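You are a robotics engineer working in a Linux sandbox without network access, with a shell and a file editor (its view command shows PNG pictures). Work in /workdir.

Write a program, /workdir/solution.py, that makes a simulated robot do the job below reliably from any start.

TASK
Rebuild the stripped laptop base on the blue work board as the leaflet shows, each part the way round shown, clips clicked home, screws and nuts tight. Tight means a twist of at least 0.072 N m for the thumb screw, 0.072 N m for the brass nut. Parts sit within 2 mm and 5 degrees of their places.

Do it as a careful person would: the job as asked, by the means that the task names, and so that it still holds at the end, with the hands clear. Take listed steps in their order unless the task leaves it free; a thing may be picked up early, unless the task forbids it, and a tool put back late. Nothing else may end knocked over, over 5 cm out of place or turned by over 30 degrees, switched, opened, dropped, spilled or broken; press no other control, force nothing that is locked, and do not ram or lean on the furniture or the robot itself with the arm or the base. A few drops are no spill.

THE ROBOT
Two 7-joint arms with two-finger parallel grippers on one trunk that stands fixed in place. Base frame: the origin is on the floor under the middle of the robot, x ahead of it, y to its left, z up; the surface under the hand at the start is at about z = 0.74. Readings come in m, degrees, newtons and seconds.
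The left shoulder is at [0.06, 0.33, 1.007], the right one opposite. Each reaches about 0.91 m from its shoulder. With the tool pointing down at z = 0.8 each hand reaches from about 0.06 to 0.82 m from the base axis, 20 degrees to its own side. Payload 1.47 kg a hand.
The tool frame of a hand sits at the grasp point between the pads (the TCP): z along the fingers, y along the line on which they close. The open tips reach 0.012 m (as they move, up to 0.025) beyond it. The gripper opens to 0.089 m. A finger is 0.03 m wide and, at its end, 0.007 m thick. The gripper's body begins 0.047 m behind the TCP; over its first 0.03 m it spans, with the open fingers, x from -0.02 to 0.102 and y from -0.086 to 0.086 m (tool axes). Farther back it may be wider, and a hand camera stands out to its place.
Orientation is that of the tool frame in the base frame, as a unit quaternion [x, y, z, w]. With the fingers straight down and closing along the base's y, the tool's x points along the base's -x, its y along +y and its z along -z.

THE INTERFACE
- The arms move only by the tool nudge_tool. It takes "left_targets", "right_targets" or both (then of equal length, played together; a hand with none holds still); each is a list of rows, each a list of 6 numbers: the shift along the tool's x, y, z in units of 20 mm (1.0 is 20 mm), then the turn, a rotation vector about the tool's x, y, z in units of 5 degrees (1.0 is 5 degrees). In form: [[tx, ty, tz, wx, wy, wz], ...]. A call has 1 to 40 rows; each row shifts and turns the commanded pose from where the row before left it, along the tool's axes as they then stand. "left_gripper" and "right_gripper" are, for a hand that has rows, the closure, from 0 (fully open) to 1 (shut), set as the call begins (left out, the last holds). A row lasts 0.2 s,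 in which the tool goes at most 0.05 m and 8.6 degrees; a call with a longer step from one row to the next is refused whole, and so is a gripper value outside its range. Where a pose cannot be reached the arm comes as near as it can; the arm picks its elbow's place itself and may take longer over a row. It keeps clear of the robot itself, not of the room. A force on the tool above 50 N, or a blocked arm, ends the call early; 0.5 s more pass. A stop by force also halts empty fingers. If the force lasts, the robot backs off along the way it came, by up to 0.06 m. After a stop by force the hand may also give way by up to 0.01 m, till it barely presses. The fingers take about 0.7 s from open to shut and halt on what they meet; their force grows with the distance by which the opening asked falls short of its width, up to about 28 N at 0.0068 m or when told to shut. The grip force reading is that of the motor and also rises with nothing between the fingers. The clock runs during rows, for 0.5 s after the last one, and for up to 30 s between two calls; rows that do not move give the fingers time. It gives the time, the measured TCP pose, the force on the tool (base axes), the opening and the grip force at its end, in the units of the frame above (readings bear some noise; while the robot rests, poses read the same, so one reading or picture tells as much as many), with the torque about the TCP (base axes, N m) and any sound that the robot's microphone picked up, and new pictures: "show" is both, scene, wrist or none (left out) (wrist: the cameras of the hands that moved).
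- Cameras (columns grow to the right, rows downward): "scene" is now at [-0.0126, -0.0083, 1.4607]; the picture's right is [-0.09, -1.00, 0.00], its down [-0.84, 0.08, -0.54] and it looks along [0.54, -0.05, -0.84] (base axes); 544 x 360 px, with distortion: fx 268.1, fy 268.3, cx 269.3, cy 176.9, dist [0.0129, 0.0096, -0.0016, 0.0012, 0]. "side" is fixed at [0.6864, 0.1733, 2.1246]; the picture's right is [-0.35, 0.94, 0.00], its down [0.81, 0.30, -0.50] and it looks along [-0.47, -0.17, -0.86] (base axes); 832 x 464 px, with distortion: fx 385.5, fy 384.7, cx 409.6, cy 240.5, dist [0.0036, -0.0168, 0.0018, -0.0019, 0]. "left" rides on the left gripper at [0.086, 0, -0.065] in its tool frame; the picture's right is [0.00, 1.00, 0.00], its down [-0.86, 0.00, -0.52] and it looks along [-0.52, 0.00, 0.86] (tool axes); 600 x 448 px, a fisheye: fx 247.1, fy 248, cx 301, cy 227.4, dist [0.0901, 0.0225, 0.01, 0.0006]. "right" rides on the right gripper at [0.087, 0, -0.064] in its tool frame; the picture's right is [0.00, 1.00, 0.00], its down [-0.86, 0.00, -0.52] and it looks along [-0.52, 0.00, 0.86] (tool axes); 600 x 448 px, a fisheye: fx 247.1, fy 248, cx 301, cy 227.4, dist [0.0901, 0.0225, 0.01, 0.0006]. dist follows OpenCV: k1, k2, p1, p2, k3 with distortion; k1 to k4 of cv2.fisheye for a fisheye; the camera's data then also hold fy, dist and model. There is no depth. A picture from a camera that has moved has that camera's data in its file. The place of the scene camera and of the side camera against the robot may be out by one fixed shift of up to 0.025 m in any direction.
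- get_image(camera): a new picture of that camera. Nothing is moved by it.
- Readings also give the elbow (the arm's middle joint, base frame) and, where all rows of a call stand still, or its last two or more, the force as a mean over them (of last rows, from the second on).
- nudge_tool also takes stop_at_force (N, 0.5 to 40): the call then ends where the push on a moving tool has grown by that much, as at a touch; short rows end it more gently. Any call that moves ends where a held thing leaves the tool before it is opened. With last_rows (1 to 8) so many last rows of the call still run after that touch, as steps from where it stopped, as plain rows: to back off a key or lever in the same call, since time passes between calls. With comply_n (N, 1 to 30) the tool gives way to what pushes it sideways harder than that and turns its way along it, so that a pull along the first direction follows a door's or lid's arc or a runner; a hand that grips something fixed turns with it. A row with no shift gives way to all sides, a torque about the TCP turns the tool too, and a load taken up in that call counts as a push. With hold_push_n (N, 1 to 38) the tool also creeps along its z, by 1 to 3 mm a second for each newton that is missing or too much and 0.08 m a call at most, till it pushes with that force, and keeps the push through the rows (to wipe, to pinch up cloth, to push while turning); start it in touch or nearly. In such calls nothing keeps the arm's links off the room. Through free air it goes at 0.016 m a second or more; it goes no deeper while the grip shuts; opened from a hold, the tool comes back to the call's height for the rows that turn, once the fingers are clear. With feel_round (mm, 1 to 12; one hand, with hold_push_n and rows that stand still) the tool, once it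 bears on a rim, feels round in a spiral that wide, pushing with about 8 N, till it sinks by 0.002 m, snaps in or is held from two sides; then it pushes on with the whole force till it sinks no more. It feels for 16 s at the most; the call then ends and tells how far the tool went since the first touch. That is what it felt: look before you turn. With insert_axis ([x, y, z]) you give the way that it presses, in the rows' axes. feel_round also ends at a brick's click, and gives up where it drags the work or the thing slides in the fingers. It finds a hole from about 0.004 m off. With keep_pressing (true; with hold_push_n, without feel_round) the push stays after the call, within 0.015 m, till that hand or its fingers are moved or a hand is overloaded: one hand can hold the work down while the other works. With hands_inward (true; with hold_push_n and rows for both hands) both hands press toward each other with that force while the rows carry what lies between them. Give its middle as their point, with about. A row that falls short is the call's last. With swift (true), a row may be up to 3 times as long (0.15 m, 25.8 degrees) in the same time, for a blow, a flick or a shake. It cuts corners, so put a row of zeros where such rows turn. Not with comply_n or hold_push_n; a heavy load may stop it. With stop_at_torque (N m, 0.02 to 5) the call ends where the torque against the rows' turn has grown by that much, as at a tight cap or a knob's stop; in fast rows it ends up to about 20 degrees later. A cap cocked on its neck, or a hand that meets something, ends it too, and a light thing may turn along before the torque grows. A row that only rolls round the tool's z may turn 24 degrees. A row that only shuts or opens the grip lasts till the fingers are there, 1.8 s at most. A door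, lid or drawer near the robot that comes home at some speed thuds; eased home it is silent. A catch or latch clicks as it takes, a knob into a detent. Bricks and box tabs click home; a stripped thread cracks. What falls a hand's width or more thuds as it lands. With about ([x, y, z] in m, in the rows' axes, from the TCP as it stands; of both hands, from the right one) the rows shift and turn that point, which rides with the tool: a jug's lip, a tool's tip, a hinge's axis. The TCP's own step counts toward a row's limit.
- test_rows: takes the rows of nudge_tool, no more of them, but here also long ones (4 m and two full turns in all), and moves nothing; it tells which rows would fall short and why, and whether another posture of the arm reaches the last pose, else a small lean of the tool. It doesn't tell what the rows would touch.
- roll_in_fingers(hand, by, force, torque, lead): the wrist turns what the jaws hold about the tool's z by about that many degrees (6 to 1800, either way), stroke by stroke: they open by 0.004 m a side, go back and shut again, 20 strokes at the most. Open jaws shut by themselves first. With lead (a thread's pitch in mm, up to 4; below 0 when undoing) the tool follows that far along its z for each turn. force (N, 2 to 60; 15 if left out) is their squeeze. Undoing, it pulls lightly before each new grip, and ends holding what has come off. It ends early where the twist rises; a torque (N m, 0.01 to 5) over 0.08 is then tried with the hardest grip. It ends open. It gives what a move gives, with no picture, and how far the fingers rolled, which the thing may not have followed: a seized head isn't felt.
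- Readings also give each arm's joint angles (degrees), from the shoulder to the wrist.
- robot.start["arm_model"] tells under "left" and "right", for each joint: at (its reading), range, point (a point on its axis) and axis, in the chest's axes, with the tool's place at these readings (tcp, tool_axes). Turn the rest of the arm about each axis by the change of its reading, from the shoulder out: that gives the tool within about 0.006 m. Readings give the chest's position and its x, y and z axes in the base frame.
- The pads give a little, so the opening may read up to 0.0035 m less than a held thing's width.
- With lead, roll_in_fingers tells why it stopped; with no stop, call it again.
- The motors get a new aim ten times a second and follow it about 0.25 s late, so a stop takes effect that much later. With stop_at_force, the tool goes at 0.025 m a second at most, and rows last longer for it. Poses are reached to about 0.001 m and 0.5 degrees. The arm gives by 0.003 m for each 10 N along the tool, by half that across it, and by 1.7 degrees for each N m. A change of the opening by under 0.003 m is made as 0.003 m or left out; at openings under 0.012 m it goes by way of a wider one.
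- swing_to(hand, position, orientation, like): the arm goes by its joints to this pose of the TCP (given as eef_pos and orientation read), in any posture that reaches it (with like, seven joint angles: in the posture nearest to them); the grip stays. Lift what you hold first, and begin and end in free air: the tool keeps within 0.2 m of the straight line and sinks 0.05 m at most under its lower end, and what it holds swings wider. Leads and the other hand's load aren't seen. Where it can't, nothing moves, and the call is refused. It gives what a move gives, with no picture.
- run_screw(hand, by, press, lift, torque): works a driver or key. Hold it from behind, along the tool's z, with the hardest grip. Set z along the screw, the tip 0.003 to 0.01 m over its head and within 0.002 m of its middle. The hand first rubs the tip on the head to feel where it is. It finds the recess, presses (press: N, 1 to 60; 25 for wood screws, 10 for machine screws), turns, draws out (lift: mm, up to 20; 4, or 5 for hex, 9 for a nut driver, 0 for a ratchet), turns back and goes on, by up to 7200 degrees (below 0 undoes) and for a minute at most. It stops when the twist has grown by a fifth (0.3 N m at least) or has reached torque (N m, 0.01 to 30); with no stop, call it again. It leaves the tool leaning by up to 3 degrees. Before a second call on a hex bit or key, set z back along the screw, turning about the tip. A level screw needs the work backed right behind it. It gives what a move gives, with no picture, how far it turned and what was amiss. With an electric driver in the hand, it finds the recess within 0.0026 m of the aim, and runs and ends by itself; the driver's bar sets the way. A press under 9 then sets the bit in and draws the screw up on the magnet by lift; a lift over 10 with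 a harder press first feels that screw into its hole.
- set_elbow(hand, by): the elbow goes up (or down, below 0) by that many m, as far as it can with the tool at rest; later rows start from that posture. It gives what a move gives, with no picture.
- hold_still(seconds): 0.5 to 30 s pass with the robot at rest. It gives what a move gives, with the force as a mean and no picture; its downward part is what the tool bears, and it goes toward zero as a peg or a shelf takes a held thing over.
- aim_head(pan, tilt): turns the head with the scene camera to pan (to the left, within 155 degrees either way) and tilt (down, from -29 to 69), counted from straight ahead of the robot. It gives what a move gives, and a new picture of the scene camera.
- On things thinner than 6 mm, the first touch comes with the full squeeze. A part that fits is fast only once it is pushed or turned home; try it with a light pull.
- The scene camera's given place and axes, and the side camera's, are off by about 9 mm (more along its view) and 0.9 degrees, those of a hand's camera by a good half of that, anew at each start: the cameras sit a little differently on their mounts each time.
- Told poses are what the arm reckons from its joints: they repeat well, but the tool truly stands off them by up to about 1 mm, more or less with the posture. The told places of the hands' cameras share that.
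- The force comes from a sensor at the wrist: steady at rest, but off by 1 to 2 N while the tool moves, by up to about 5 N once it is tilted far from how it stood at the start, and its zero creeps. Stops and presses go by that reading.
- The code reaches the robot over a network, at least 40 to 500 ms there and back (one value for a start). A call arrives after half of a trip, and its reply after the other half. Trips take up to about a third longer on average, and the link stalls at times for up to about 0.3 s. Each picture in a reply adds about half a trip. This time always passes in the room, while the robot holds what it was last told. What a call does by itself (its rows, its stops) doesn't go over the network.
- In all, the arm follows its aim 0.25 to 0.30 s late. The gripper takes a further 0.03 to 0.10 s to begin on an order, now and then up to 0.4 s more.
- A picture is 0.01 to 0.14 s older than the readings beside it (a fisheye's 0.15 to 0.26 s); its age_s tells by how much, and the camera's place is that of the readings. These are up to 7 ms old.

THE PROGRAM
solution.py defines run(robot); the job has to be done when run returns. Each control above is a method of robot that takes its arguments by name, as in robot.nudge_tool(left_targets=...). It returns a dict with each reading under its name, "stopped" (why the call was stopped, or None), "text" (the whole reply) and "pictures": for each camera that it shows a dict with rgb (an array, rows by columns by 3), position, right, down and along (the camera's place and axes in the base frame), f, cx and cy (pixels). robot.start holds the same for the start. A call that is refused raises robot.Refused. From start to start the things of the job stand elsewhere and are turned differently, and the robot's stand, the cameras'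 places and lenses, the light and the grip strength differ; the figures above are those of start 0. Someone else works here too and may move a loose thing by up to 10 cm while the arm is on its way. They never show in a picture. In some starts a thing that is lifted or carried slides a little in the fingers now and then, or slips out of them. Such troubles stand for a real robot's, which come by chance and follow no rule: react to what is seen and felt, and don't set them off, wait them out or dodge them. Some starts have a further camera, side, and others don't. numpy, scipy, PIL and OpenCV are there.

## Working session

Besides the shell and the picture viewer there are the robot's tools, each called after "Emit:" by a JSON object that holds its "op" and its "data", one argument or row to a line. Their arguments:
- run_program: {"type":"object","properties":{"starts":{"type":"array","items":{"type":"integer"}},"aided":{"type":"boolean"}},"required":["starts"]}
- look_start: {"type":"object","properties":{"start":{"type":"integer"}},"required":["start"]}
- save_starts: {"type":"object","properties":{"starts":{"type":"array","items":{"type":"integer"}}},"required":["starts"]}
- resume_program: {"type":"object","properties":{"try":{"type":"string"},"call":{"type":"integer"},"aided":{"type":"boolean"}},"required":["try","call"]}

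Start 0 reads:
time: 0.0
left_eef_pos: [0.4585, 0.0592, 1.0181]
left_orientation: [0.0, 1.0, 0.0, 0.0]
left_force: [0.0, 0.0, 0.0]
left_moment: [0.0, 0.0, 0.0]
left_finger_gap: 0.0888
left_grasp_force: 0.0
left_joint angles: [27.4, 0.8, 6.9, 107.6, -0.1, 71.6, -145.8]
left_elbow: [0.1069, 0.299, 1.2992]
right_eef_pos: [0.4277, -0.3881, 1.0413]
right_orientation: [0.0, 1.0, 0.0, 0.0]
right_force: [0.0, 0.0, 0.0]
right_moment: [0.0, 0.0, 0.0]
right_finger_gap: 0.0888
right_grasp_force: 0.1
right_joint angles: [-61.6, -29.9, 42.0, 124.6, 19.8, 79.2, 152.5]
right_elbow: [0.038, -0.215, 1.28]
chest position: [-0.0001, -0.0001, 1.0071]
chest axes: [[1.0, 0.0, 0.0], [0.0, 1.0, 0.0], [0.0, 0.0, 1.0]]
head pan, tilt: [-5.3, 57.4]
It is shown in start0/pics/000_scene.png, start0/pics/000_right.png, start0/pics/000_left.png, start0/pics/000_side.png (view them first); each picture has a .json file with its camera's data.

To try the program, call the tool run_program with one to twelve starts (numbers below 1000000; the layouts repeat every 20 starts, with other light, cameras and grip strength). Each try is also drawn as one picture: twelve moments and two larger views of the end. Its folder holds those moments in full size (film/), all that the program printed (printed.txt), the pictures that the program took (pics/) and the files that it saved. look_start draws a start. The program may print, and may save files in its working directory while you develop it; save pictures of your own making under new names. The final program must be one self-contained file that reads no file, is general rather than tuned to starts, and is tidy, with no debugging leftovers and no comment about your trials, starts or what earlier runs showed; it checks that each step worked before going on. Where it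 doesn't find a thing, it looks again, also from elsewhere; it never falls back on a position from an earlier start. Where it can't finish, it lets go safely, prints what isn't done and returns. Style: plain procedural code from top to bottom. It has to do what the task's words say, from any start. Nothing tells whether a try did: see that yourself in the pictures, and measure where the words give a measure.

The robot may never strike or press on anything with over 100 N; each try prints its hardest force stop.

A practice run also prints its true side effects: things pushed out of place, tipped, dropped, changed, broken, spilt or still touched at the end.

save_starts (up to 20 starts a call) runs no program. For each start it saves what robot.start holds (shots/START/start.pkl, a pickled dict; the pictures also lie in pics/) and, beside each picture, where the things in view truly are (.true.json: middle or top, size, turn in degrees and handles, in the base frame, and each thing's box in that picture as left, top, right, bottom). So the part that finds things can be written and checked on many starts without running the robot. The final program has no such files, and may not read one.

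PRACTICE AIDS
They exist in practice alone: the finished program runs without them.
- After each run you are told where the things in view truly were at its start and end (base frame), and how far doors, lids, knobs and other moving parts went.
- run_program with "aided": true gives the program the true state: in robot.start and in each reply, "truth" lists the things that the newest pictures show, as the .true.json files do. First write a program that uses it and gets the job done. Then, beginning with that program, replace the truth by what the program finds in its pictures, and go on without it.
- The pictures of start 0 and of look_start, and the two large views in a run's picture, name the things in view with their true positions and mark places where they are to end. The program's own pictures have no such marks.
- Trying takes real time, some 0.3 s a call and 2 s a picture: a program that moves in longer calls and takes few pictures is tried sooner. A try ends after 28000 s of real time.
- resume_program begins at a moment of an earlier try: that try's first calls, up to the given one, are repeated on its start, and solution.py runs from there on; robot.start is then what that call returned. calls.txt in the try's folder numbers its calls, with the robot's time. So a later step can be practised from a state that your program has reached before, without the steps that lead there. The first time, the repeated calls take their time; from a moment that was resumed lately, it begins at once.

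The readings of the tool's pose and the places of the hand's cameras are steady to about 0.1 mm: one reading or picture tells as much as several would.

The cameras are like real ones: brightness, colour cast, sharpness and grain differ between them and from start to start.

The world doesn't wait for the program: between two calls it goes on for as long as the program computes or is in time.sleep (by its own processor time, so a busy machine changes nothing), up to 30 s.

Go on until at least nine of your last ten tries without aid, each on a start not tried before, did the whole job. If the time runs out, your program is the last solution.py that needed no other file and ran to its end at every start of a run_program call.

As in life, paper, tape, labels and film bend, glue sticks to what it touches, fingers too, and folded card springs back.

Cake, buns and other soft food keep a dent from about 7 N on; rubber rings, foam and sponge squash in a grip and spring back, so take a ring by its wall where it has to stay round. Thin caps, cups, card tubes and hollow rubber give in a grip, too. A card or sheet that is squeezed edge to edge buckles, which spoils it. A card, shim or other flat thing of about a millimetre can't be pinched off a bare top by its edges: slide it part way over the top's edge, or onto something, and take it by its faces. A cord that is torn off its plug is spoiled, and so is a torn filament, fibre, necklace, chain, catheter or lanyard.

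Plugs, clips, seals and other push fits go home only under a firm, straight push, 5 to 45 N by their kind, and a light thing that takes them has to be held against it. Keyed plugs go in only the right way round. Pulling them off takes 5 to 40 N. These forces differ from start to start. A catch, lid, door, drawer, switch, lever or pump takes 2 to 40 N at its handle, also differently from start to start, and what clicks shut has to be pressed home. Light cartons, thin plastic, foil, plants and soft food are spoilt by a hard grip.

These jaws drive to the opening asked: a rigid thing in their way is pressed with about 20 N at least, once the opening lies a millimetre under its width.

```bash
cd /workdir; ls -laR . | head -50; cat start0/pics/*.json; nproc; free -g
```

```text
.:
total 16
drwxr-xr-x  4 agent agent 4096 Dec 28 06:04 .
drwxr-xr-x 22 root  root  4096 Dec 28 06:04 ..
drwxr-xr-x  2 agent agent 4096 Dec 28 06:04 pics
drwxr-xr-x  3 agent agent 4096 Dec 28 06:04 start0

./pics:
total 8
drwxr-xr-x 2 agent agent 4096 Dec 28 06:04 .
drwxr-xr-x 4 agent agent 4096 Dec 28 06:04 ..

./start0:
total 12
drwxr-xr-x 3 agent agent 4096 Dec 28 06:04 .
drwxr-xr-x 4 agent agent 4096 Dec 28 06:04 ..
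drwxr-xr-x 2 agent agent 4096 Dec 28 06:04 pics

./start0/pics:
total 1664
drwxr-xr-x 2 agent agent   4096 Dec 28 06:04 .
drwxr-xr-x 3 agent agent   4096 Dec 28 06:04 ..
-rw-r--r-- 1 agent agent    269 Jan  1  1970 000_left.json
-rw-r--r-- 1 agent agent 366351 Jan  1  1970 000_left.png
-rw-r--r-- 1 agent agent    268 Jan  1  1970 000_right.json
-rw-r--r-- 1 agent agent 415213 Jan  1  1970 000_right.png
-rw-r--r-- 1 agent agent    276 Jan  1  1970 000_scene.json
-rw-r--r-- 1 agent agent 326002 Jan  1  1970 000_scene.png
-rw-r--r-- 1 agent agent    277 Jan  1  1970 000_side.json
-rw-r--r-- 1 agent agent 563327 Jan  1  1970 000_side.png
{"position": [0.3719, 0.0598, 1.0833], "right": [0.0016, 1.0, 0.0004], "down": [0.8572, -0.0017, 0.5151], "along": [0.5151, -0.0005, -0.8572], "f": 247.1, "cx": 301.0, "cy": 227.4, "fy": 248.0, "dist": [0.0901, 0.0225, 0.01, 0.0006], "model": "fisheye", "age_s": 0.241}{"position": [0.3404, -0.3879, 1.106], "right": [0.0007, 1.0, 0.0005], "down": [0.8569, -0.0009, 0.5155], "along": [0.5155, 0.0001, -0.8569], "f": 247.1, "cx": 301.0, "cy": 227.4, "fy": 248.0, "dist": [0.0901, 0.0225, 0.01, 0.0006], "model": "fisheye", "age_s": 0.235}{"position": [-0.0126, -0.0083, 1.4607], "right": [-0.093, -0.9957, 0.0], "down": [-0.8392, 0.0784, -0.5381], "along": [0.5358, -0.05, -0.8429], "f": 268.1, "cx": 269.3, "cy": 176.9, "fy": 268.3, "dist": [0.0129, 0.0096, -0.0016, 0.0012, 0], "model": "radial", "age_s": 0.037}{"position": [0.6864, 0.1733, 2.1246], "right": [-0.3453, 0.9385, 0.0], "down": [0.8104, 0.2982, -0.5043], "along": [-0.4733, -0.1741, -0.8635], "f": 385.5, "cx": 409.6, "cy": 240.5, "fy": 384.7, "dist": [0.0036, -0.0168, 0.0018, -0.0019, 0], "model": "radial", "age_s": 0.025}2
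               total        used        free      shared  buff/cache   available
Mem:               3           0           3           0           0           3
Swap:              0           0           0
```

View /workdir/start0/pics/000_scene.png

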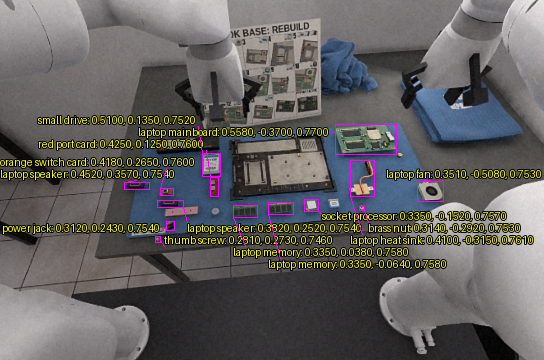

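View /workdir/start0/pics/000_right.png

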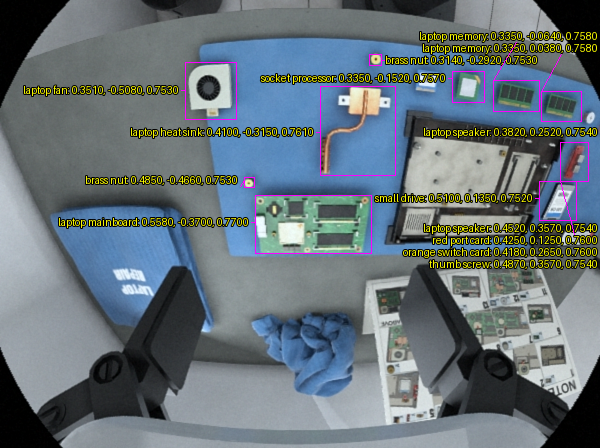

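View /workdir/start0/pics/000_left.png

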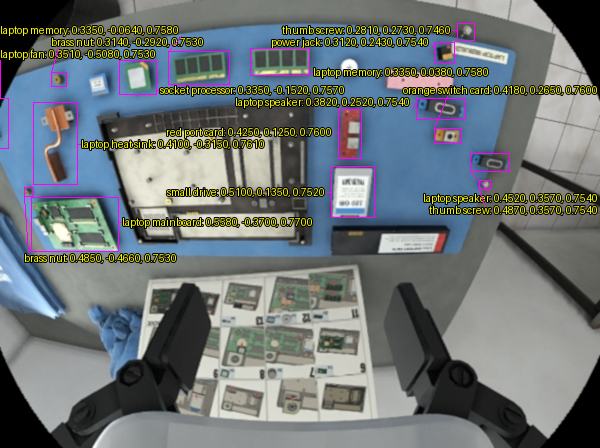

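View /workdir/start0/pics/000_side.png

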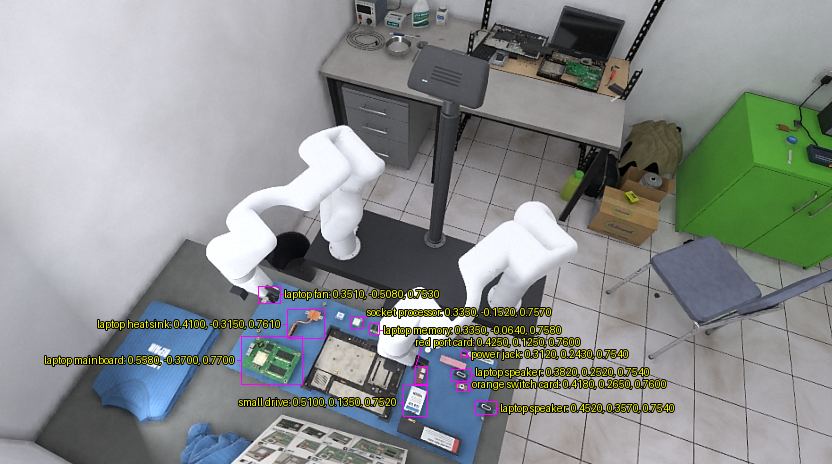

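Emit:
{"op": "save_starts", "data": {
  "starts": [0,1,2,3,4,5,6,7,8,9,10,11,12,13,14,15,16,17,18,19]
}}

```text
shots/0: start.pkl, pics/000_scene.true.json, pics/000_right.true.json, pics/000_left.true.json, pics/000_side.true.json
shots/1: start.pkl, pics/000_scene.true.json, pics/000_right.true.json, pics/000_left.true.json, pics/000_side.true.json
shots/2: start.pkl, pics/000_scene.true.json, pics/000_right.true.json, pics/000_left.true.json, pics/000_side.true.json
shots/3: start.pkl, pics/000_scene.true.json, pics/000_right.true.json, pics/000_left.true.json, pics/000_side.true.json
shots/4: start.pkl, pics/000_scene.true.json, pics/000_right.true.json, pics/000_left.true.json, pics/000_side.true.json
shots/5: start.pkl, pics/000_scene.true.json, pics/000_right.true.json, pics/000_left.true.json, pics/000_side.true.json
shots/6: start.pkl, pics/000_scene.true.json, pics/000_right.true.json, pics/000_left.true.json, pics/000_side.true.json
shots/7: start.pkl, pics/000_scene.true.json, pics/000_right.true.json, pics/000_left.true.json, pics/000_side.true.json
shots/8: start.pkl, pics/000_scene.true.json, pics/000_right.true.json, pics/000_left.true.json, pics/000_side.true.json
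shots/9: start.pkl, pics/000_scene.true.json, pics/000_right.true.json, pics/000_left.true.json, pics/000_side.true.json
shots/10: start.pkl, pics/000_scene.true.json, pics/000_right.true.json, pics/000_left.true.json, pics/000_side.true.json
shots/11: start.pkl, pics/000_scene.true.json, pics/000_right.true.json, pics/000_left.true.json, pics/000_side.true.json
shots/12: start.pkl, pics/000_scene.true.json, pics/000_right.true.json, pics/000_left.true.json, pics/000_side.true.json
shots/13: start.pkl, pics/000_scene.true.json, pics/000_right.true.json, pics/000_left.true.json, pics/000_side.true.json
shots/14: start.pkl, pics/000_scene.true.json, pics/000_right.true.json, pics/000_left.true.json, pics/000_side.true.json
shots/15: start.pkl, pics/000_scene.true.json, pics/000_right.true.json, pics/000_left.true.json, pics/000_side.true.json
shots/16: start.pkl, pics/000_scene.true.json, pics/000_right.true.json, pics/000_left.true.json, pics/000_side.true.json
shots/17: start.pkl, pics/000_scene.true.json, pics/000_right.true.json, pics/000_left.true.json, pics/000_side.true.json
shots/18: start.pkl, pics/000_scene.true.json, pics/000_right.true.json, pics/000_left.true.json, pics/000_side.true.json
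shots/19: start.pkl, pics/000_scene.true.json, pics/000_right.true.json, pics/000_left.true.json, pics/000_side.true.json
```

```bash
cd /workdir; ls shots/0 shots/0/pics; cat shots/0/pics/000_scene.true.json; echo; python3 -c "
import pickle
d=pickle.load(open('shots/0/start.pkl','rb'))
for k,v in d.items():
    if k=='pictures':
        for c,p in v.items(): print(c,{a:(b.shape if a=='rgb' else b) for a,b in p.items()})
    else: print(k,':',v)
"; python3 -c "import cv2,scipy,numpy,sys;print(cv2.__version__,scipy.__version__,numpy.__version__,sys.version)"; pip list 2>/dev/null
```

```text
shots/0:
pics
start.pkl

shots/0/pics:
000_left.json
000_left.png
000_left.true.json
000_right.json
000_right.png
000_right.true.json
000_scene.json
000_scene.png
000_scene.true.json
000_side.json
000_side.png
000_side.true.json
{"time_s": 0.0, "things": [{"name": "laptop speaker", "centre": [0.382, 0.252, 0.754], "size": [0.07, 0.016, 0.013], "yaw": -95.0, "tilt": 0, "foot_top_z": [0.748, 0.761], "box": [157, 200, 183, 207]}, {"name": "laptop speaker", "centre": [0.452, 0.357, 0.754], "size": [0.07, 0.016, 0.013], "yaw": -94.0, "tilt": 0, "foot_top_z": [0.748, 0.761], "box": [124, 182, 149, 189]}, {"name": "red port card", "centre": [0.425, 0.125, 0.76], "size": [0.022, 0.064, 0.009], "yaw": -90.0, "tilt": 0, "foot_top_z": [0.756, 0.765], "box": [210, 177, 218, 196]}, {"name": "orange switch card", "centre": [0.418, 0.265, 0.76], "size": [0.036, 0.016, 0.009], "yaw": -90.0, "tilt": 0, "foot_top_z": [0.756, 0.765], "box": [160, 188, 173, 195]}, {"name": "laptop mainboard", "centre": [0.558, -0.37, 0.77], "size": [0.176, 0.108, 0.017], "yaw": -90.0, "tilt": 0, "foot_top_z": [0.762, 0.779], "box": [335, 124, 396, 154]}, {"name": "socket processor", "centre": [0.335, -0.152, 0.757], "size":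 [0.035, 0.035, 0.002], "yaw": -90.0, "tilt": 0, "foot_top_z": [0.756, 0.758], "box": [304, 199, 318, 211]}, {"name": "laptop heat sink", "centre": [0.41, -0.315, 0.761], "size": [0.088, 0.118, 0.025], "yaw": -90.0, "tilt": 0, "foot_top_z": [0.748, 0.773], "box": [350, 160, 374, 196]}, {"name": "laptop fan", "centre": [0.351, -0.508, 0.753], "size": [0.056, 0.067, 0.01], "yaw": 88.0, "tilt": 0, "foot_top_z": [0.748, 0.758], "box": [417, 181, 443, 201]}, {"name": "power jack", "centre": [0.312, 0.243, 0.754], "size": [0.016, 0.014, 0.013], "yaw": -163.0, "tilt": 0, "foot_top_z": [0.748, 0.761], "box": [166, 221, 174, 230]}, {"name": "small drive", "centre": [0.51, 0.135, 0.752], "size": [0.054, 0.078, 0.008], "yaw": -90.0, "tilt": 0, "foot_top_z": [0.748, 0.756], "box": [202, 153, 220, 176]}, {"name": "thumb screw", "centre": [0.487, 0.357, 0.754], "size": [0.012, 0.012, 0.015], "yaw": 87.0, "tilt": 90, "foot_top_z": [0.748, 0.76]}, {"name": "thumb screw", "centre": [0.281, 0.273, 0.746], "size": [0.012, 0.012, 0.015], "yaw": -34.0, "tilt": 90, "foot_top_z": [0.74, 0.752], "box": [155, 236, 160, 242]}, {"name": "brass nut", "centre": [0.485, -0.466, 0.753], "size": [0.012, 0.012, 0.01], "yaw": -30.0, "tilt": 0, "foot_top_z": [0.748, 0.758]}, {"name": "brass nut", "centre": [0.314, -0.292, 0.753], "size": [0.012, 0.012, 0.01], "yaw": -47.0, "tilt": 0, "foot_top_z": [0.748, 0.758], "box": [359, 206, 364, 210]}, {"name": "laptop memory", "centre": [0.335, 0.038, 0.758], "size": [0.068, 0.03, 0.004], "yaw": -90.0, "tilt": 0, "foot_top_z": [0.756, 0.76], "box": [233, 205, 257, 217]}, {"name": "laptop memory", "centre": [0.335, -0.064, 0.758], "size": [0.068, 0.03, 0.004], "yaw": -90.0, "tilt": 0, "foot_top_z": [0.756, 0.76], "box": [268, 202, 293, 214]}]}
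stopped : None
text : time: 0.0
left_eef_pos: [0.4585, 0.0592, 1.0181]
left_orientation: [0.0, 1.0, 0.0, 0.0]
left_force: [0.0, 0.0, 0.0]
left_moment: [0.0, 0.0, 0.0]
left_finger_gap: 0.0888
left_grasp_force: 0.0
left_joint angles: [27.4, 0.8, 6.9, 107.6, -0.1, 71.6, -145.8]
left_elbow: [0.1069, 0.299, 1.2992]
right_eef_pos: [0.4277, -0.3881, 1.0413]
right_orientation: [0.0, 1.0, 0.0, 0.0]
right_force: [0.0, 0.0, 0.0]
right_moment: [0.0, 0.0, 0.0]
right_finger_gap: 0.0888
right_grasp_force: 0.1
right_joint angles: [-61.6, -29.9, 42.0, 124.6, 19.8, 79.2, 152.5]
right_elbow: [0.038, -0.215, 1.28]
chest position: [-0.0001, -0.0001, 1.0071]
chest axes: [[1.0, 0.0, 0.0], [0.0, 1.0, 0.0], [0.0, 0.0, 1.0]]
head pan, tilt: [-5.3, 57.4]
time : 0.0
left_eef_pos : [0.4585, 0.0592, 1.0181]
left_orientation : [0.0, 1.0, 0.0, 0.0]
left_force : [0.0, 0.0, 0.0]
left_moment : [0.0, 0.0, 0.0]
left_finger_gap : 0.0888
left_grasp_force : 0.0
left_joint angles : [27.4, 0.8, 6.9, 107.6, -0.1, 71.6, -145.8]
left_elbow : [0.1069, 0.299, 1.2992]
right_eef_pos : [0.4277, -0.3881, 1.0413]
right_orientation : [0.0, 1.0, 0.0, 0.0]
right_force : [0.0, 0.0, 0.0]
right_moment : [0.0, 0.0, 0.0]
right_finger_gap : 0.0888
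right_grasp_force : 0.1
right_joint angles : [-61.6, -29.9, 42.0, 124.6, 19.8, 79.2, 152.5]
right_elbow : [0.038, -0.215, 1.28]
chest position : [-0.0001, -0.0001, 1.0071]
chest axes : [[1.0, 0.0, 0.0], [0.0, 1.0, 0.0], [0.0, 0.0, 1.0]]
head pan, tilt : [-5.3, 57.4]
scene {'position': array([-0.0126, -0.0083,  1.4607]), 'right': array([-0.093 , -0.9957,  0.    ]), 'down': array([-0.8392,  0.0784, -0.5381]), 'along': array([ 0.5358, -0.05  , -0.8429]), 'f': 268.1, 'cx': 269.3, 'cy': 176.9, 'fy': 268.3, 'dist': array([ 0.0129,  0.0096, -0.0016,  0.0012,  0.    ]), 'model': 'radial', 'age_s': 0.037, 'rgb': (360, 544, 3)}
right {'position': array([ 0.3404, -0.3879,  1.106 ]), 'right': array([7.e-04, 1.e+00, 5.e-04]), 'down': array([ 0.8569, -0.0009,  0.5155]), 'along': array([ 5.155e-01,  1.000e-04, -8.569e-01]), 'f': 247.1, 'cx': 301.0, 'cy': 227.4, 'fy': 248.0, 'dist': array([0.0901, 0.0225, 0.01  , 0.0006]), 'model': 'fisheye', 'age_s': 0.235, 'rgb': (448, 600, 3)}
left {'position': array([0.3719, 0.0598, 1.0833]), 'right': array([1.6e-03, 1.0e+00, 4.0e-04]), 'down': array([ 0.8572, -0.0017,  0.5151]), 'along': array([ 5.151e-01, -5.000e-04, -8.572e-01]), 'f': 247.1, 'cx': 301.0, 'cy': 227.4, 'fy': 248.0, 'dist': array([0.0901, 0.0225, 0.01  , 0.0006]), 'model': 'fisheye', 'age_s': 0.241, 'rgb': (448, 600, 3)}
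side {'position': array([0.6864, 0.1733, 2.1246]), 'right': array([-0.3453,  0.9385,  0.    ]), 'down': array([ 0.8104,  0.2982, -0.5043]), 'along': array([-0.4733, -0.1741, -0.8635]), 'f': 385.5, 'cx': 409.6, 'cy': 240.5, 'fy': 384.7, 'dist': array([ 0.0036, -0.0168,  0.0018, -0.0019,  0.    ]), 'model': 'radial', 'age_s': 0.025, 'rgb': (464, 832, 3)}
arm_model : {'left': {'at': [27.37, 0.78, 6.86, 107.59, -0.1, 71.63, -145.78], 'range': [[-175.0, 175.0], [-116.0, 118.0], [-175.0, 175.0], [-3.0, 181.0], [-175.0, 175.0], [-95.0, 178.0], [-175.0, 175.0]], 'point': [[0.06, 0.33, 0.0], [0.06, 0.33, 0.0], [0.0635, 0.3282, 0.293], [0.1069, 0.2986, 0.2923], [0.3958, 0.102, 0.2579], [0.3958, 0.102, 0.2579], [0.4587, 0.0592, 0.161]], 'axis': [[0.0, 0.0, -1.0], [0.4597, 0.8881, 0.0], [-0.012, 0.0062, -0.9999], [0.5625, 0.8268, -0.0016], [-0.7844, 0.5343, 0.315], [0.563, 0.8265, 0.0], [-0.0001, 0.0001, 1.0]], 'slides': [False, False, False, False, False, False, False], 'tcp': [0.4587, 0.0592, 0.0112], 'tool_axes': [[-1.0, 0.0007, -0.0001], [0.0007, 1.0, -0.0001], [0.0001, -0.0001, -1.0]]}, 'right': {'at': [-61.6, -29.89, 41.98, 124.58, 19.84, 79.21, 152.48], 'range': [[-175.0, 175.0], [-116.0, 118.0], [-175.0, 175.0], [-3.0, 181.0], [-175.0, 175.0], [-95.0, 178.0], [-175.0, 175.0]], 'point': [[0.06, -0.33, 0.0], [0.06, -0.33, 0.0], [-0.0095, -0.2015, 0.254], [0.0375, -0.2146, 0.2735], [0.3602, -0.353, 0.281], [0.3602, -0.353, 0.281], [0.4276, -0.3881, 0.184]], 'axis': [[0.0, 0.0, 1.0], [0.8796, 0.4757, 0.0], [-0.2371, 0.4384, 0.8669], [0.3781, 0.8637, -0.3334], [0.8713, -0.4537, -0.187], [0.4618, 0.887, 0.0], [0.0002, -0.0001, -1.0]], 'slides': [False, False, False, False, False, False, False], 'tcp': [0.4277, -0.3881, 0.0342], 'tool_axes': [[-1.0, -0.0002, -0.0002], [-0.0002, 1.0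, -0.0001], [0.0002, -0.0001, -1.0]]}}
4.12.0 1.16.1 2.3.5 3.13.15 (main, Aug  5 2026, 12:25:43) [GCC 15.3.0]
```

```bash
cd /workdir; cat > /tmp/m.py <<'E'
import pickle,cv2,numpy as np
ims=[]
for s in range(20):
    d=pickle.load(open(f'shots/{s}/start.pkl','rb'))
    print(s,list(d['pictures']),d['left_eef_pos'],d['right_eef_pos'],d['head pan, tilt'],d['chest position'], d['pictures']['scene']['rgb'].shape, d['pictures']['left']['rgb'].shape, d['pictures']['left']['f'])
    ims.append(d['pictures']['scene']['rgb'][:,:,::-1])
for k in range(0,20,10):
    pass
rows=[np.hstack(ims[i:i+3]) for i in range(0,9,3)]
cv2.imwrite('/tmp/a.png',np.vstack(rows))
rows=[np.hstack(ims[i:i+3]) for i in range(9,18,3)]
cv2.imwrite('/tmp/b.png',np.vstack(rows))
E
python3 /tmp/m.py; python3 - <<'E'
import json,glob
for s in range(20):
    names={}
    for f in glob.glob(f'/workdir/shots/{s}/pics/*.true.json'):
        for t in json.load(open(f))['things']:
            names[(t['name'],tuple(t['centre']))]=t
    print('---',s)
    for k in sorted(names):
        t=names[k]; print('  ',t['name'],t['centre'],t['size'],t['yaw'],t['tilt'],t['foot_top_z'],{a:b for a,b in t.items() if a not in('name','centre','size','yaw','tilt','foot_top_z','box')})
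    if s>2:break
E
```

```text
0 ['scene', 'right', 'left', 'side'] [0.4585, 0.0592, 1.0181] [0.4277, -0.3881, 1.0413] [-5.3, 57.4] [-0.0001, -0.0001, 1.0071] (360, 544, 3) (448, 600, 3) 247.1
1 ['scene', 'right', 'left', 'side'] [0.443, 0.1347, 1.0113] [0.3568, -0.1607, 1.0897] [0.6, 59.1] [-0.0, -0.0002, 1.0072] (360, 544, 3) (448, 600, 3) 247.1
2 ['scene', 'right', 'left', 'side'] [0.4449, 0.1281, 1.011] [0.3937, -0.2439, 1.0697] [-0.6, 52.8] [0.0001, -0.0001, 1.0069] (360, 544, 3) (448, 600, 3) 247.1
3 ['scene', 'right', 'left', 'side'] [0.3911, 0.2476, 1.08] [0.3893, -0.0488, 1.0605] [4.9, 52.9] [0.0002, -0.0, 1.0069] (360, 544, 3) (448, 600, 3) 247.1
4 ['scene', 'right', 'left', 'side'] [0.4453, 0.123, 1.0508] [0.4071, -0.2205, 1.0594] [4.7, 59.2] [0.0001, 0.0002, 1.0071] (360, 544, 3) (448, 600, 3) 247.1
5 ['scene', 'right', 'left', 'side'] [0.4014, 0.2306, 1.0669] [0.431, -0.1688, 1.0296] [3.4, 56.0] [0.0, -0.0, 1.0069] (360, 544, 3) (448, 600, 3) 247.1
6 ['scene', 'right', 'left', 'side'] [0.4541, 0.4521, 0.9854] [0.4607, -0.0426, 1.0239] [12.7, 57.7] [-0.0001, -0.0002, 1.0072] (360, 544, 3) (448, 600, 3) 247.1
7 ['scene', 'right', 'left', 'side'] [0.3797, 0.2662, 1.0676] [0.4325, -0.1648, 0.9965] [3.7, 53.1] [-0.0, 0.0, 1.0071] (360, 544, 3) (448, 600, 3) 247.1
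8 ['scene', 'right', 'left', 'side'] [0.4179, 0.3115, 1.0173] [0.3814, -0.0894, 1.0664] [-3.0, 56.1] [-0.0, 0.0, 1.007] (360, 544, 3) (448, 600, 3) 247.1
9 ['scene', 'right', 'left', 'side'] [0.4389, 0.1459, 1.0616] [0.396, -0.2402, 1.0916] [-1.5, 56.5] [0.0, -0.0002, 1.0073] (360, 544, 3) (448, 600, 3) 247.1
10 ['scene', 'right', 'left', 'side'] [0.4365, 0.153, 1.0283] [0.4288, -0.1741, 1.0795] [-2.0, 52.3] [-0.0, -0.0001, 1.0071] (360, 544, 3) (448, 600, 3) 247.1
11 ['scene', 'right', 'left', 'side'] [0.4457, 0.1246, 1.0449] [0.4361, -0.1571, 1.0578] [-0.5, 59.4] [-0.0001, 0.0, 1.0072] (360, 544, 3) (448, 600, 3) 247.1
12 ['scene', 'right', 'left', 'side'] [0.5137, 0.3527, 0.9997] [0.4603, -0.0446, 1.0207] [11.9, 57.6] [0.0, 0.0001, 1.007] (360, 544, 3) (448, 600, 3) 247.1
13 ['scene', 'right', 'left', 'side'] [0.3791, 0.0994, 1.0608] [0.4003, -0.2313, 1.0428] [-11.8, 58.0] [-0.0, 0.0001, 1.007] (360, 544, 3) (448, 600, 3) 247.1
14 ['scene', 'right', 'left', 'side'] [0.4695, 0.2282, 1.0299] [0.4591, -0.1857, 0.9884] [-3.8, 56.3] [0.0, -0.0002, 1.0072] (360, 544, 3) (448, 600, 3) 247.1
15 ['scene', 'right', 'left', 'side'] [0.4174, 0.1999, 1.0463] [0.4308, -0.1716, 1.0467] [-3.3, 54.3] [-0.0001, -0.0, 1.0071] (360, 544, 3) (448, 600, 3) 247.1
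16 ['scene', 'right', 'left', 'side'] [0.4487, 0.1146, 0.9893] [0.4291, -0.3414, 1.0159] [-6.3, 52.5] [-0.0001, 0.0001, 1.007] (360, 544, 3) (448, 600, 3) 247.1
17 ['scene', 'right', 'left', 'side'] [0.4032, 0.2276, 1.0626] [0.4617, -0.1922, 0.9988] [5.1, 54.0] [-0.0001, -0.0001, 1.0071] (360, 544, 3) (448, 600, 3) 247.1
18 ['scene', 'right', 'left', 'side'] [0.4194, 0.1954, 1.0476] [0.4502, -0.1084, 1.0469] [6.7, 58.7] [-0.0001, 0.0001, 1.007] (360, 544, 3) (448, 600, 3) 247.1
19 ['scene', 'right', 'left', 'side'] [0.3621, 0.1504, 1.0897] [0.537, -0.2983, 0.9906] [-7.8, 56.3] [0.0, -0.0001, 1.0071] (360, 544, 3) (448, 600, 3) 247.1
--- 0
   brass nut [0.314, -0.292, 0.753] [0.012, 0.012, 0.01] -47.0 0 [0.748, 0.758] {}
   brass nut [0.485, -0.466, 0.753] [0.012, 0.012, 0.01] -30.0 0 [0.748, 0.758] {}
   laptop fan [0.351, -0.508, 0.753] [0.056, 0.067, 0.01] 88.0 0 [0.748, 0.758] {}
   laptop heat sink [0.41, -0.315, 0.761] [0.088, 0.118, 0.025] -90.0 0 [0.748, 0.773] {}
   laptop mainboard [0.558, -0.37, 0.77] [0.176, 0.108, 0.017] -90.0 0 [0.762, 0.779] {}
   laptop memory [0.335, -0.064, 0.758] [0.068, 0.03, 0.004] -90.0 0 [0.756, 0.76] {}
   laptop memory [0.335, 0.038, 0.758] [0.068, 0.03, 0.004] -90.0 0 [0.756, 0.76] {}
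   laptop speaker [0.382, 0.252, 0.754] [0.07, 0.016, 0.013] -95.0 0 [0.748, 0.761] {}
   laptop speaker [0.452, 0.357, 0.754] [0.07, 0.016, 0.013] -94.0 0 [0.748, 0.761] {}
   orange switch card [0.418, 0.265, 0.76] [0.036, 0.016, 0.009] -90.0 0 [0.756, 0.765] {}
   power jack [0.312, 0.243, 0.754] [0.016, 0.014, 0.013] -163.0 0 [0.748, 0.761] {}
   red port card [0.425, 0.125, 0.76] [0.022, 0.064, 0.009] -90.0 0 [0.756, 0.765] {}
   small drive [0.51, 0.135, 0.752] [0.054, 0.078, 0.008] -90.0 0 [0.748, 0.756] {}
   socket processor [0.335, -0.152, 0.757] [0.035, 0.035, 0.002] -90.0 0 [0.756, 0.758] {}
   thumb screw [0.281, 0.273, 0.746] [0.012, 0.012, 0.015] -34.0 90 [0.74, 0.752] {}
   thumb screw [0.487, 0.357, 0.754] [0.012, 0.012, 0.015] 87.0 90 [0.748, 0.76] {}
--- 1
   brass nut [0.27, -0.175, 0.753] [0.012, 0.012, 0.01] 100.0 0 [0.748, 0.758] {}
   brass nut [0.321, -0.434, 0.745] [0.012, 0.012, 0.01] 152.0 0 [0.74, 0.75] {}
   laptop fan [0.385, -0.335, 0.753] [0.056, 0.067, 0.01] -90.0 0 [0.748, 0.758] {}
   laptop heat sink [0.36, -0.215, 0.761] [0.088, 0.118, 0.025] -90.0 0 [0.748, 0.773] {}
   laptop mainboard [0.508, -0.27, 0.77] [0.176, 0.108, 0.017] -90.0 0 [0.762, 0.779] {}
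   laptop memory [0.285, 0.036, 0.758] [0.068, 0.03, 0.004] -90.0 0 [0.756, 0.76] {}
   laptop memory [0.285, 0.138, 0.758] [0.068, 0.03, 0.004] -90.0 0 [0.756, 0.76] {}
   laptop speaker [0.269, 0.43, 0.754] [0.07, 0.016, 0.013] -172.0 0 [0.748, 0.761] {}
   laptop speaker [0.386, 0.306, 0.754] [0.07, 0.016, 0.013] -166.0 0 [0.748, 0.761] {}
   orange switch card [0.368, 0.365, 0.76] [0.036, 0.016, 0.009] -90.0 0 [0.756, 0.765] {}
   power jack [0.248, 0.181, 0.754] [0.016, 0.014, 0.013] -6.0 0 [0.748, 0.761] {}
   red port card [0.375, 0.225, 0.76] [0.022, 0.064, 0.009] -90.0 0 [0.756, 0.765] {}
   small drive [0.46, 0.235, 0.752] [0.054, 0.078, 0.008] -90.0 0 [0.748, 0.756] {}
   socket processor [0.285, -0.052, 0.757] [0.035, 0.035, 0.002] -90.0 0 [0.756, 0.758] {}
   thumb screw [0.245, 0.301, 0.754] [0.012, 0.012, 0.015] 142.0 90 [0.748, 0.76] {}
   thumb screw [0.474, 0.423, 0.754] [0.012, 0.012, 0.015] 148.0 90 [0.748, 0.76] {}
--- 2
   brass nut [0.413, -0.204, 0.753] [0.012, 0.012, 0.01] -87.0 0 [0.748, 0.758] {}
   brass nut [0.468, -0.459, 0.753] [0.012, 0.012, 0.01] 0.0 0 [0.748, 0.758] {}
   laptop fan [0.42, -0.397, 0.753] [0.056, 0.067, 0.01] -52.0 0 [0.748, 0.758] {}
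   laptop heat sink [0.51, -0.265, 0.761] [0.088, 0.118, 0.025] -90.0 0 [0.748, 0.773] {}
   laptop mainboard [0.658, -0.32, 0.77] [0.176, 0.108, 0.017] -90.0 0 [0.762, 0.779] {}
   laptop memory [0.435, -0.014, 0.758] [0.068, 0.03, 0.004] -90.0 0 [0.756, 0.76] {}
   laptop memory [0.435, 0.088, 0.758] [0.068, 0.03, 0.004] -90.0 0 [0.756, 0.76] {}
   laptop speaker [0.412, 0.364, 0.754] [0.07, 0.016, 0.013] 158.0 0 [0.748, 0.761] {}
   laptop speaker [0.632, 0.429, 0.748] [0.07, 0.016, 0.013] -1.0 90 [0.74, 0.756] {}
   orange switch card [0.518, 0.315, 0.76] [0.036, 0.016, 0.009] -90.0 0 [0.756, 0.765] {}
   power jack [0.423, 0.209, 0.754] [0.016, 0.014, 0.013] -61.0 0 [0.748, 0.761] {}
   red port card [0.525, 0.175, 0.76] [0.022, 0.064, 0.009] -90.0 0 [0.756, 0.765] {}
   small drive [0.61, 0.185, 0.752] [0.054, 0.078, 0.008] -90.0 0 [0.748, 0.756] {}
   socket processor [0.435, -0.102, 0.757] [0.035, 0.035, 0.002] -90.0 0 [0.756, 0.758] {}
   thumb screw [0.532, 0.358, 0.754] [0.012, 0.012, 0.015] 153.0 90 [0.748, 0.76] {}
   thumb screw [0.575, 0.375, 0.754] [0.012, 0.012, 0.015] -13.0 90 [0.748, 0.76] {}
--- 3
   brass nut [0.392, -0.202, 0.753] [0.012, 0.012, 0.01] -45.0 0 [0.748, 0.758] {}
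   brass nut [0.54, -0.317, 0.753] [0.012, 0.012, 0.01] 150.0 0 [0.748, 0.758] {}
   laptop fan [0.452, -0.328, 0.752] [0.056, 0.067, 0.01] -173.0 10 [0.74, 0.763] {}
   laptop heat sink [0.44, -0.098, 0.753] [0.088, 0.118, 0.025] -83.0 12 [0.732, 0.775] {}
   laptop mainboard [0.658, -0.17, 0.77] [0.176, 0.108, 0.017] -90.0 0 [0.762, 0.779] {}
   laptop memory [0.435, 0.136, 0.758] [0.068, 0.03, 0.004] -90.0 0 [0.756, 0.76] {}
   laptop memory [0.435, 0.238, 0.758] [0.068, 0.03, 0.004] -90.0 0 [0.756, 0.76] {}
   laptop speaker [0.564, 0.511, 0.754] [0.07, 0.016, 0.013] -122.0 0 [0.748, 0.761] {}
   laptop speaker [0.629, 0.496, 0.754] [0.07, 0.016, 0.013] 82.0 0 [0.748, 0.761] {}
   orange switch card [0.518, 0.465, 0.76] [0.036, 0.016, 0.009] -90.0 0 [0.756, 0.765] {}
   power jack [0.455, 0.354, 0.754] [0.016, 0.014, 0.013] -26.0 0 [0.748, 0.761] {}
   red port card [0.525, 0.325, 0.76] [0.022, 0.064, 0.009] -90.0 0 [0.756, 0.765] {}
   small drive [0.61, 0.335, 0.752] [0.054, 0.078, 0.008] -90.0 0 [0.748, 0.756] {}
   socket processor [0.435, 0.048, 0.757] [0.035, 0.035, 0.002] -90.0 0 [0.756, 0.758] {}
   thumb screw [0.437, 0.472, 0.754] [0.012, 0.012, 0.015] -30.0 90 [0.748, 0.76] {}
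   thumb screw [0.46, 0.542, 0.754] [0.012, 0.012, 0.015] -95.0 90 [0.748, 0.76] {}
```

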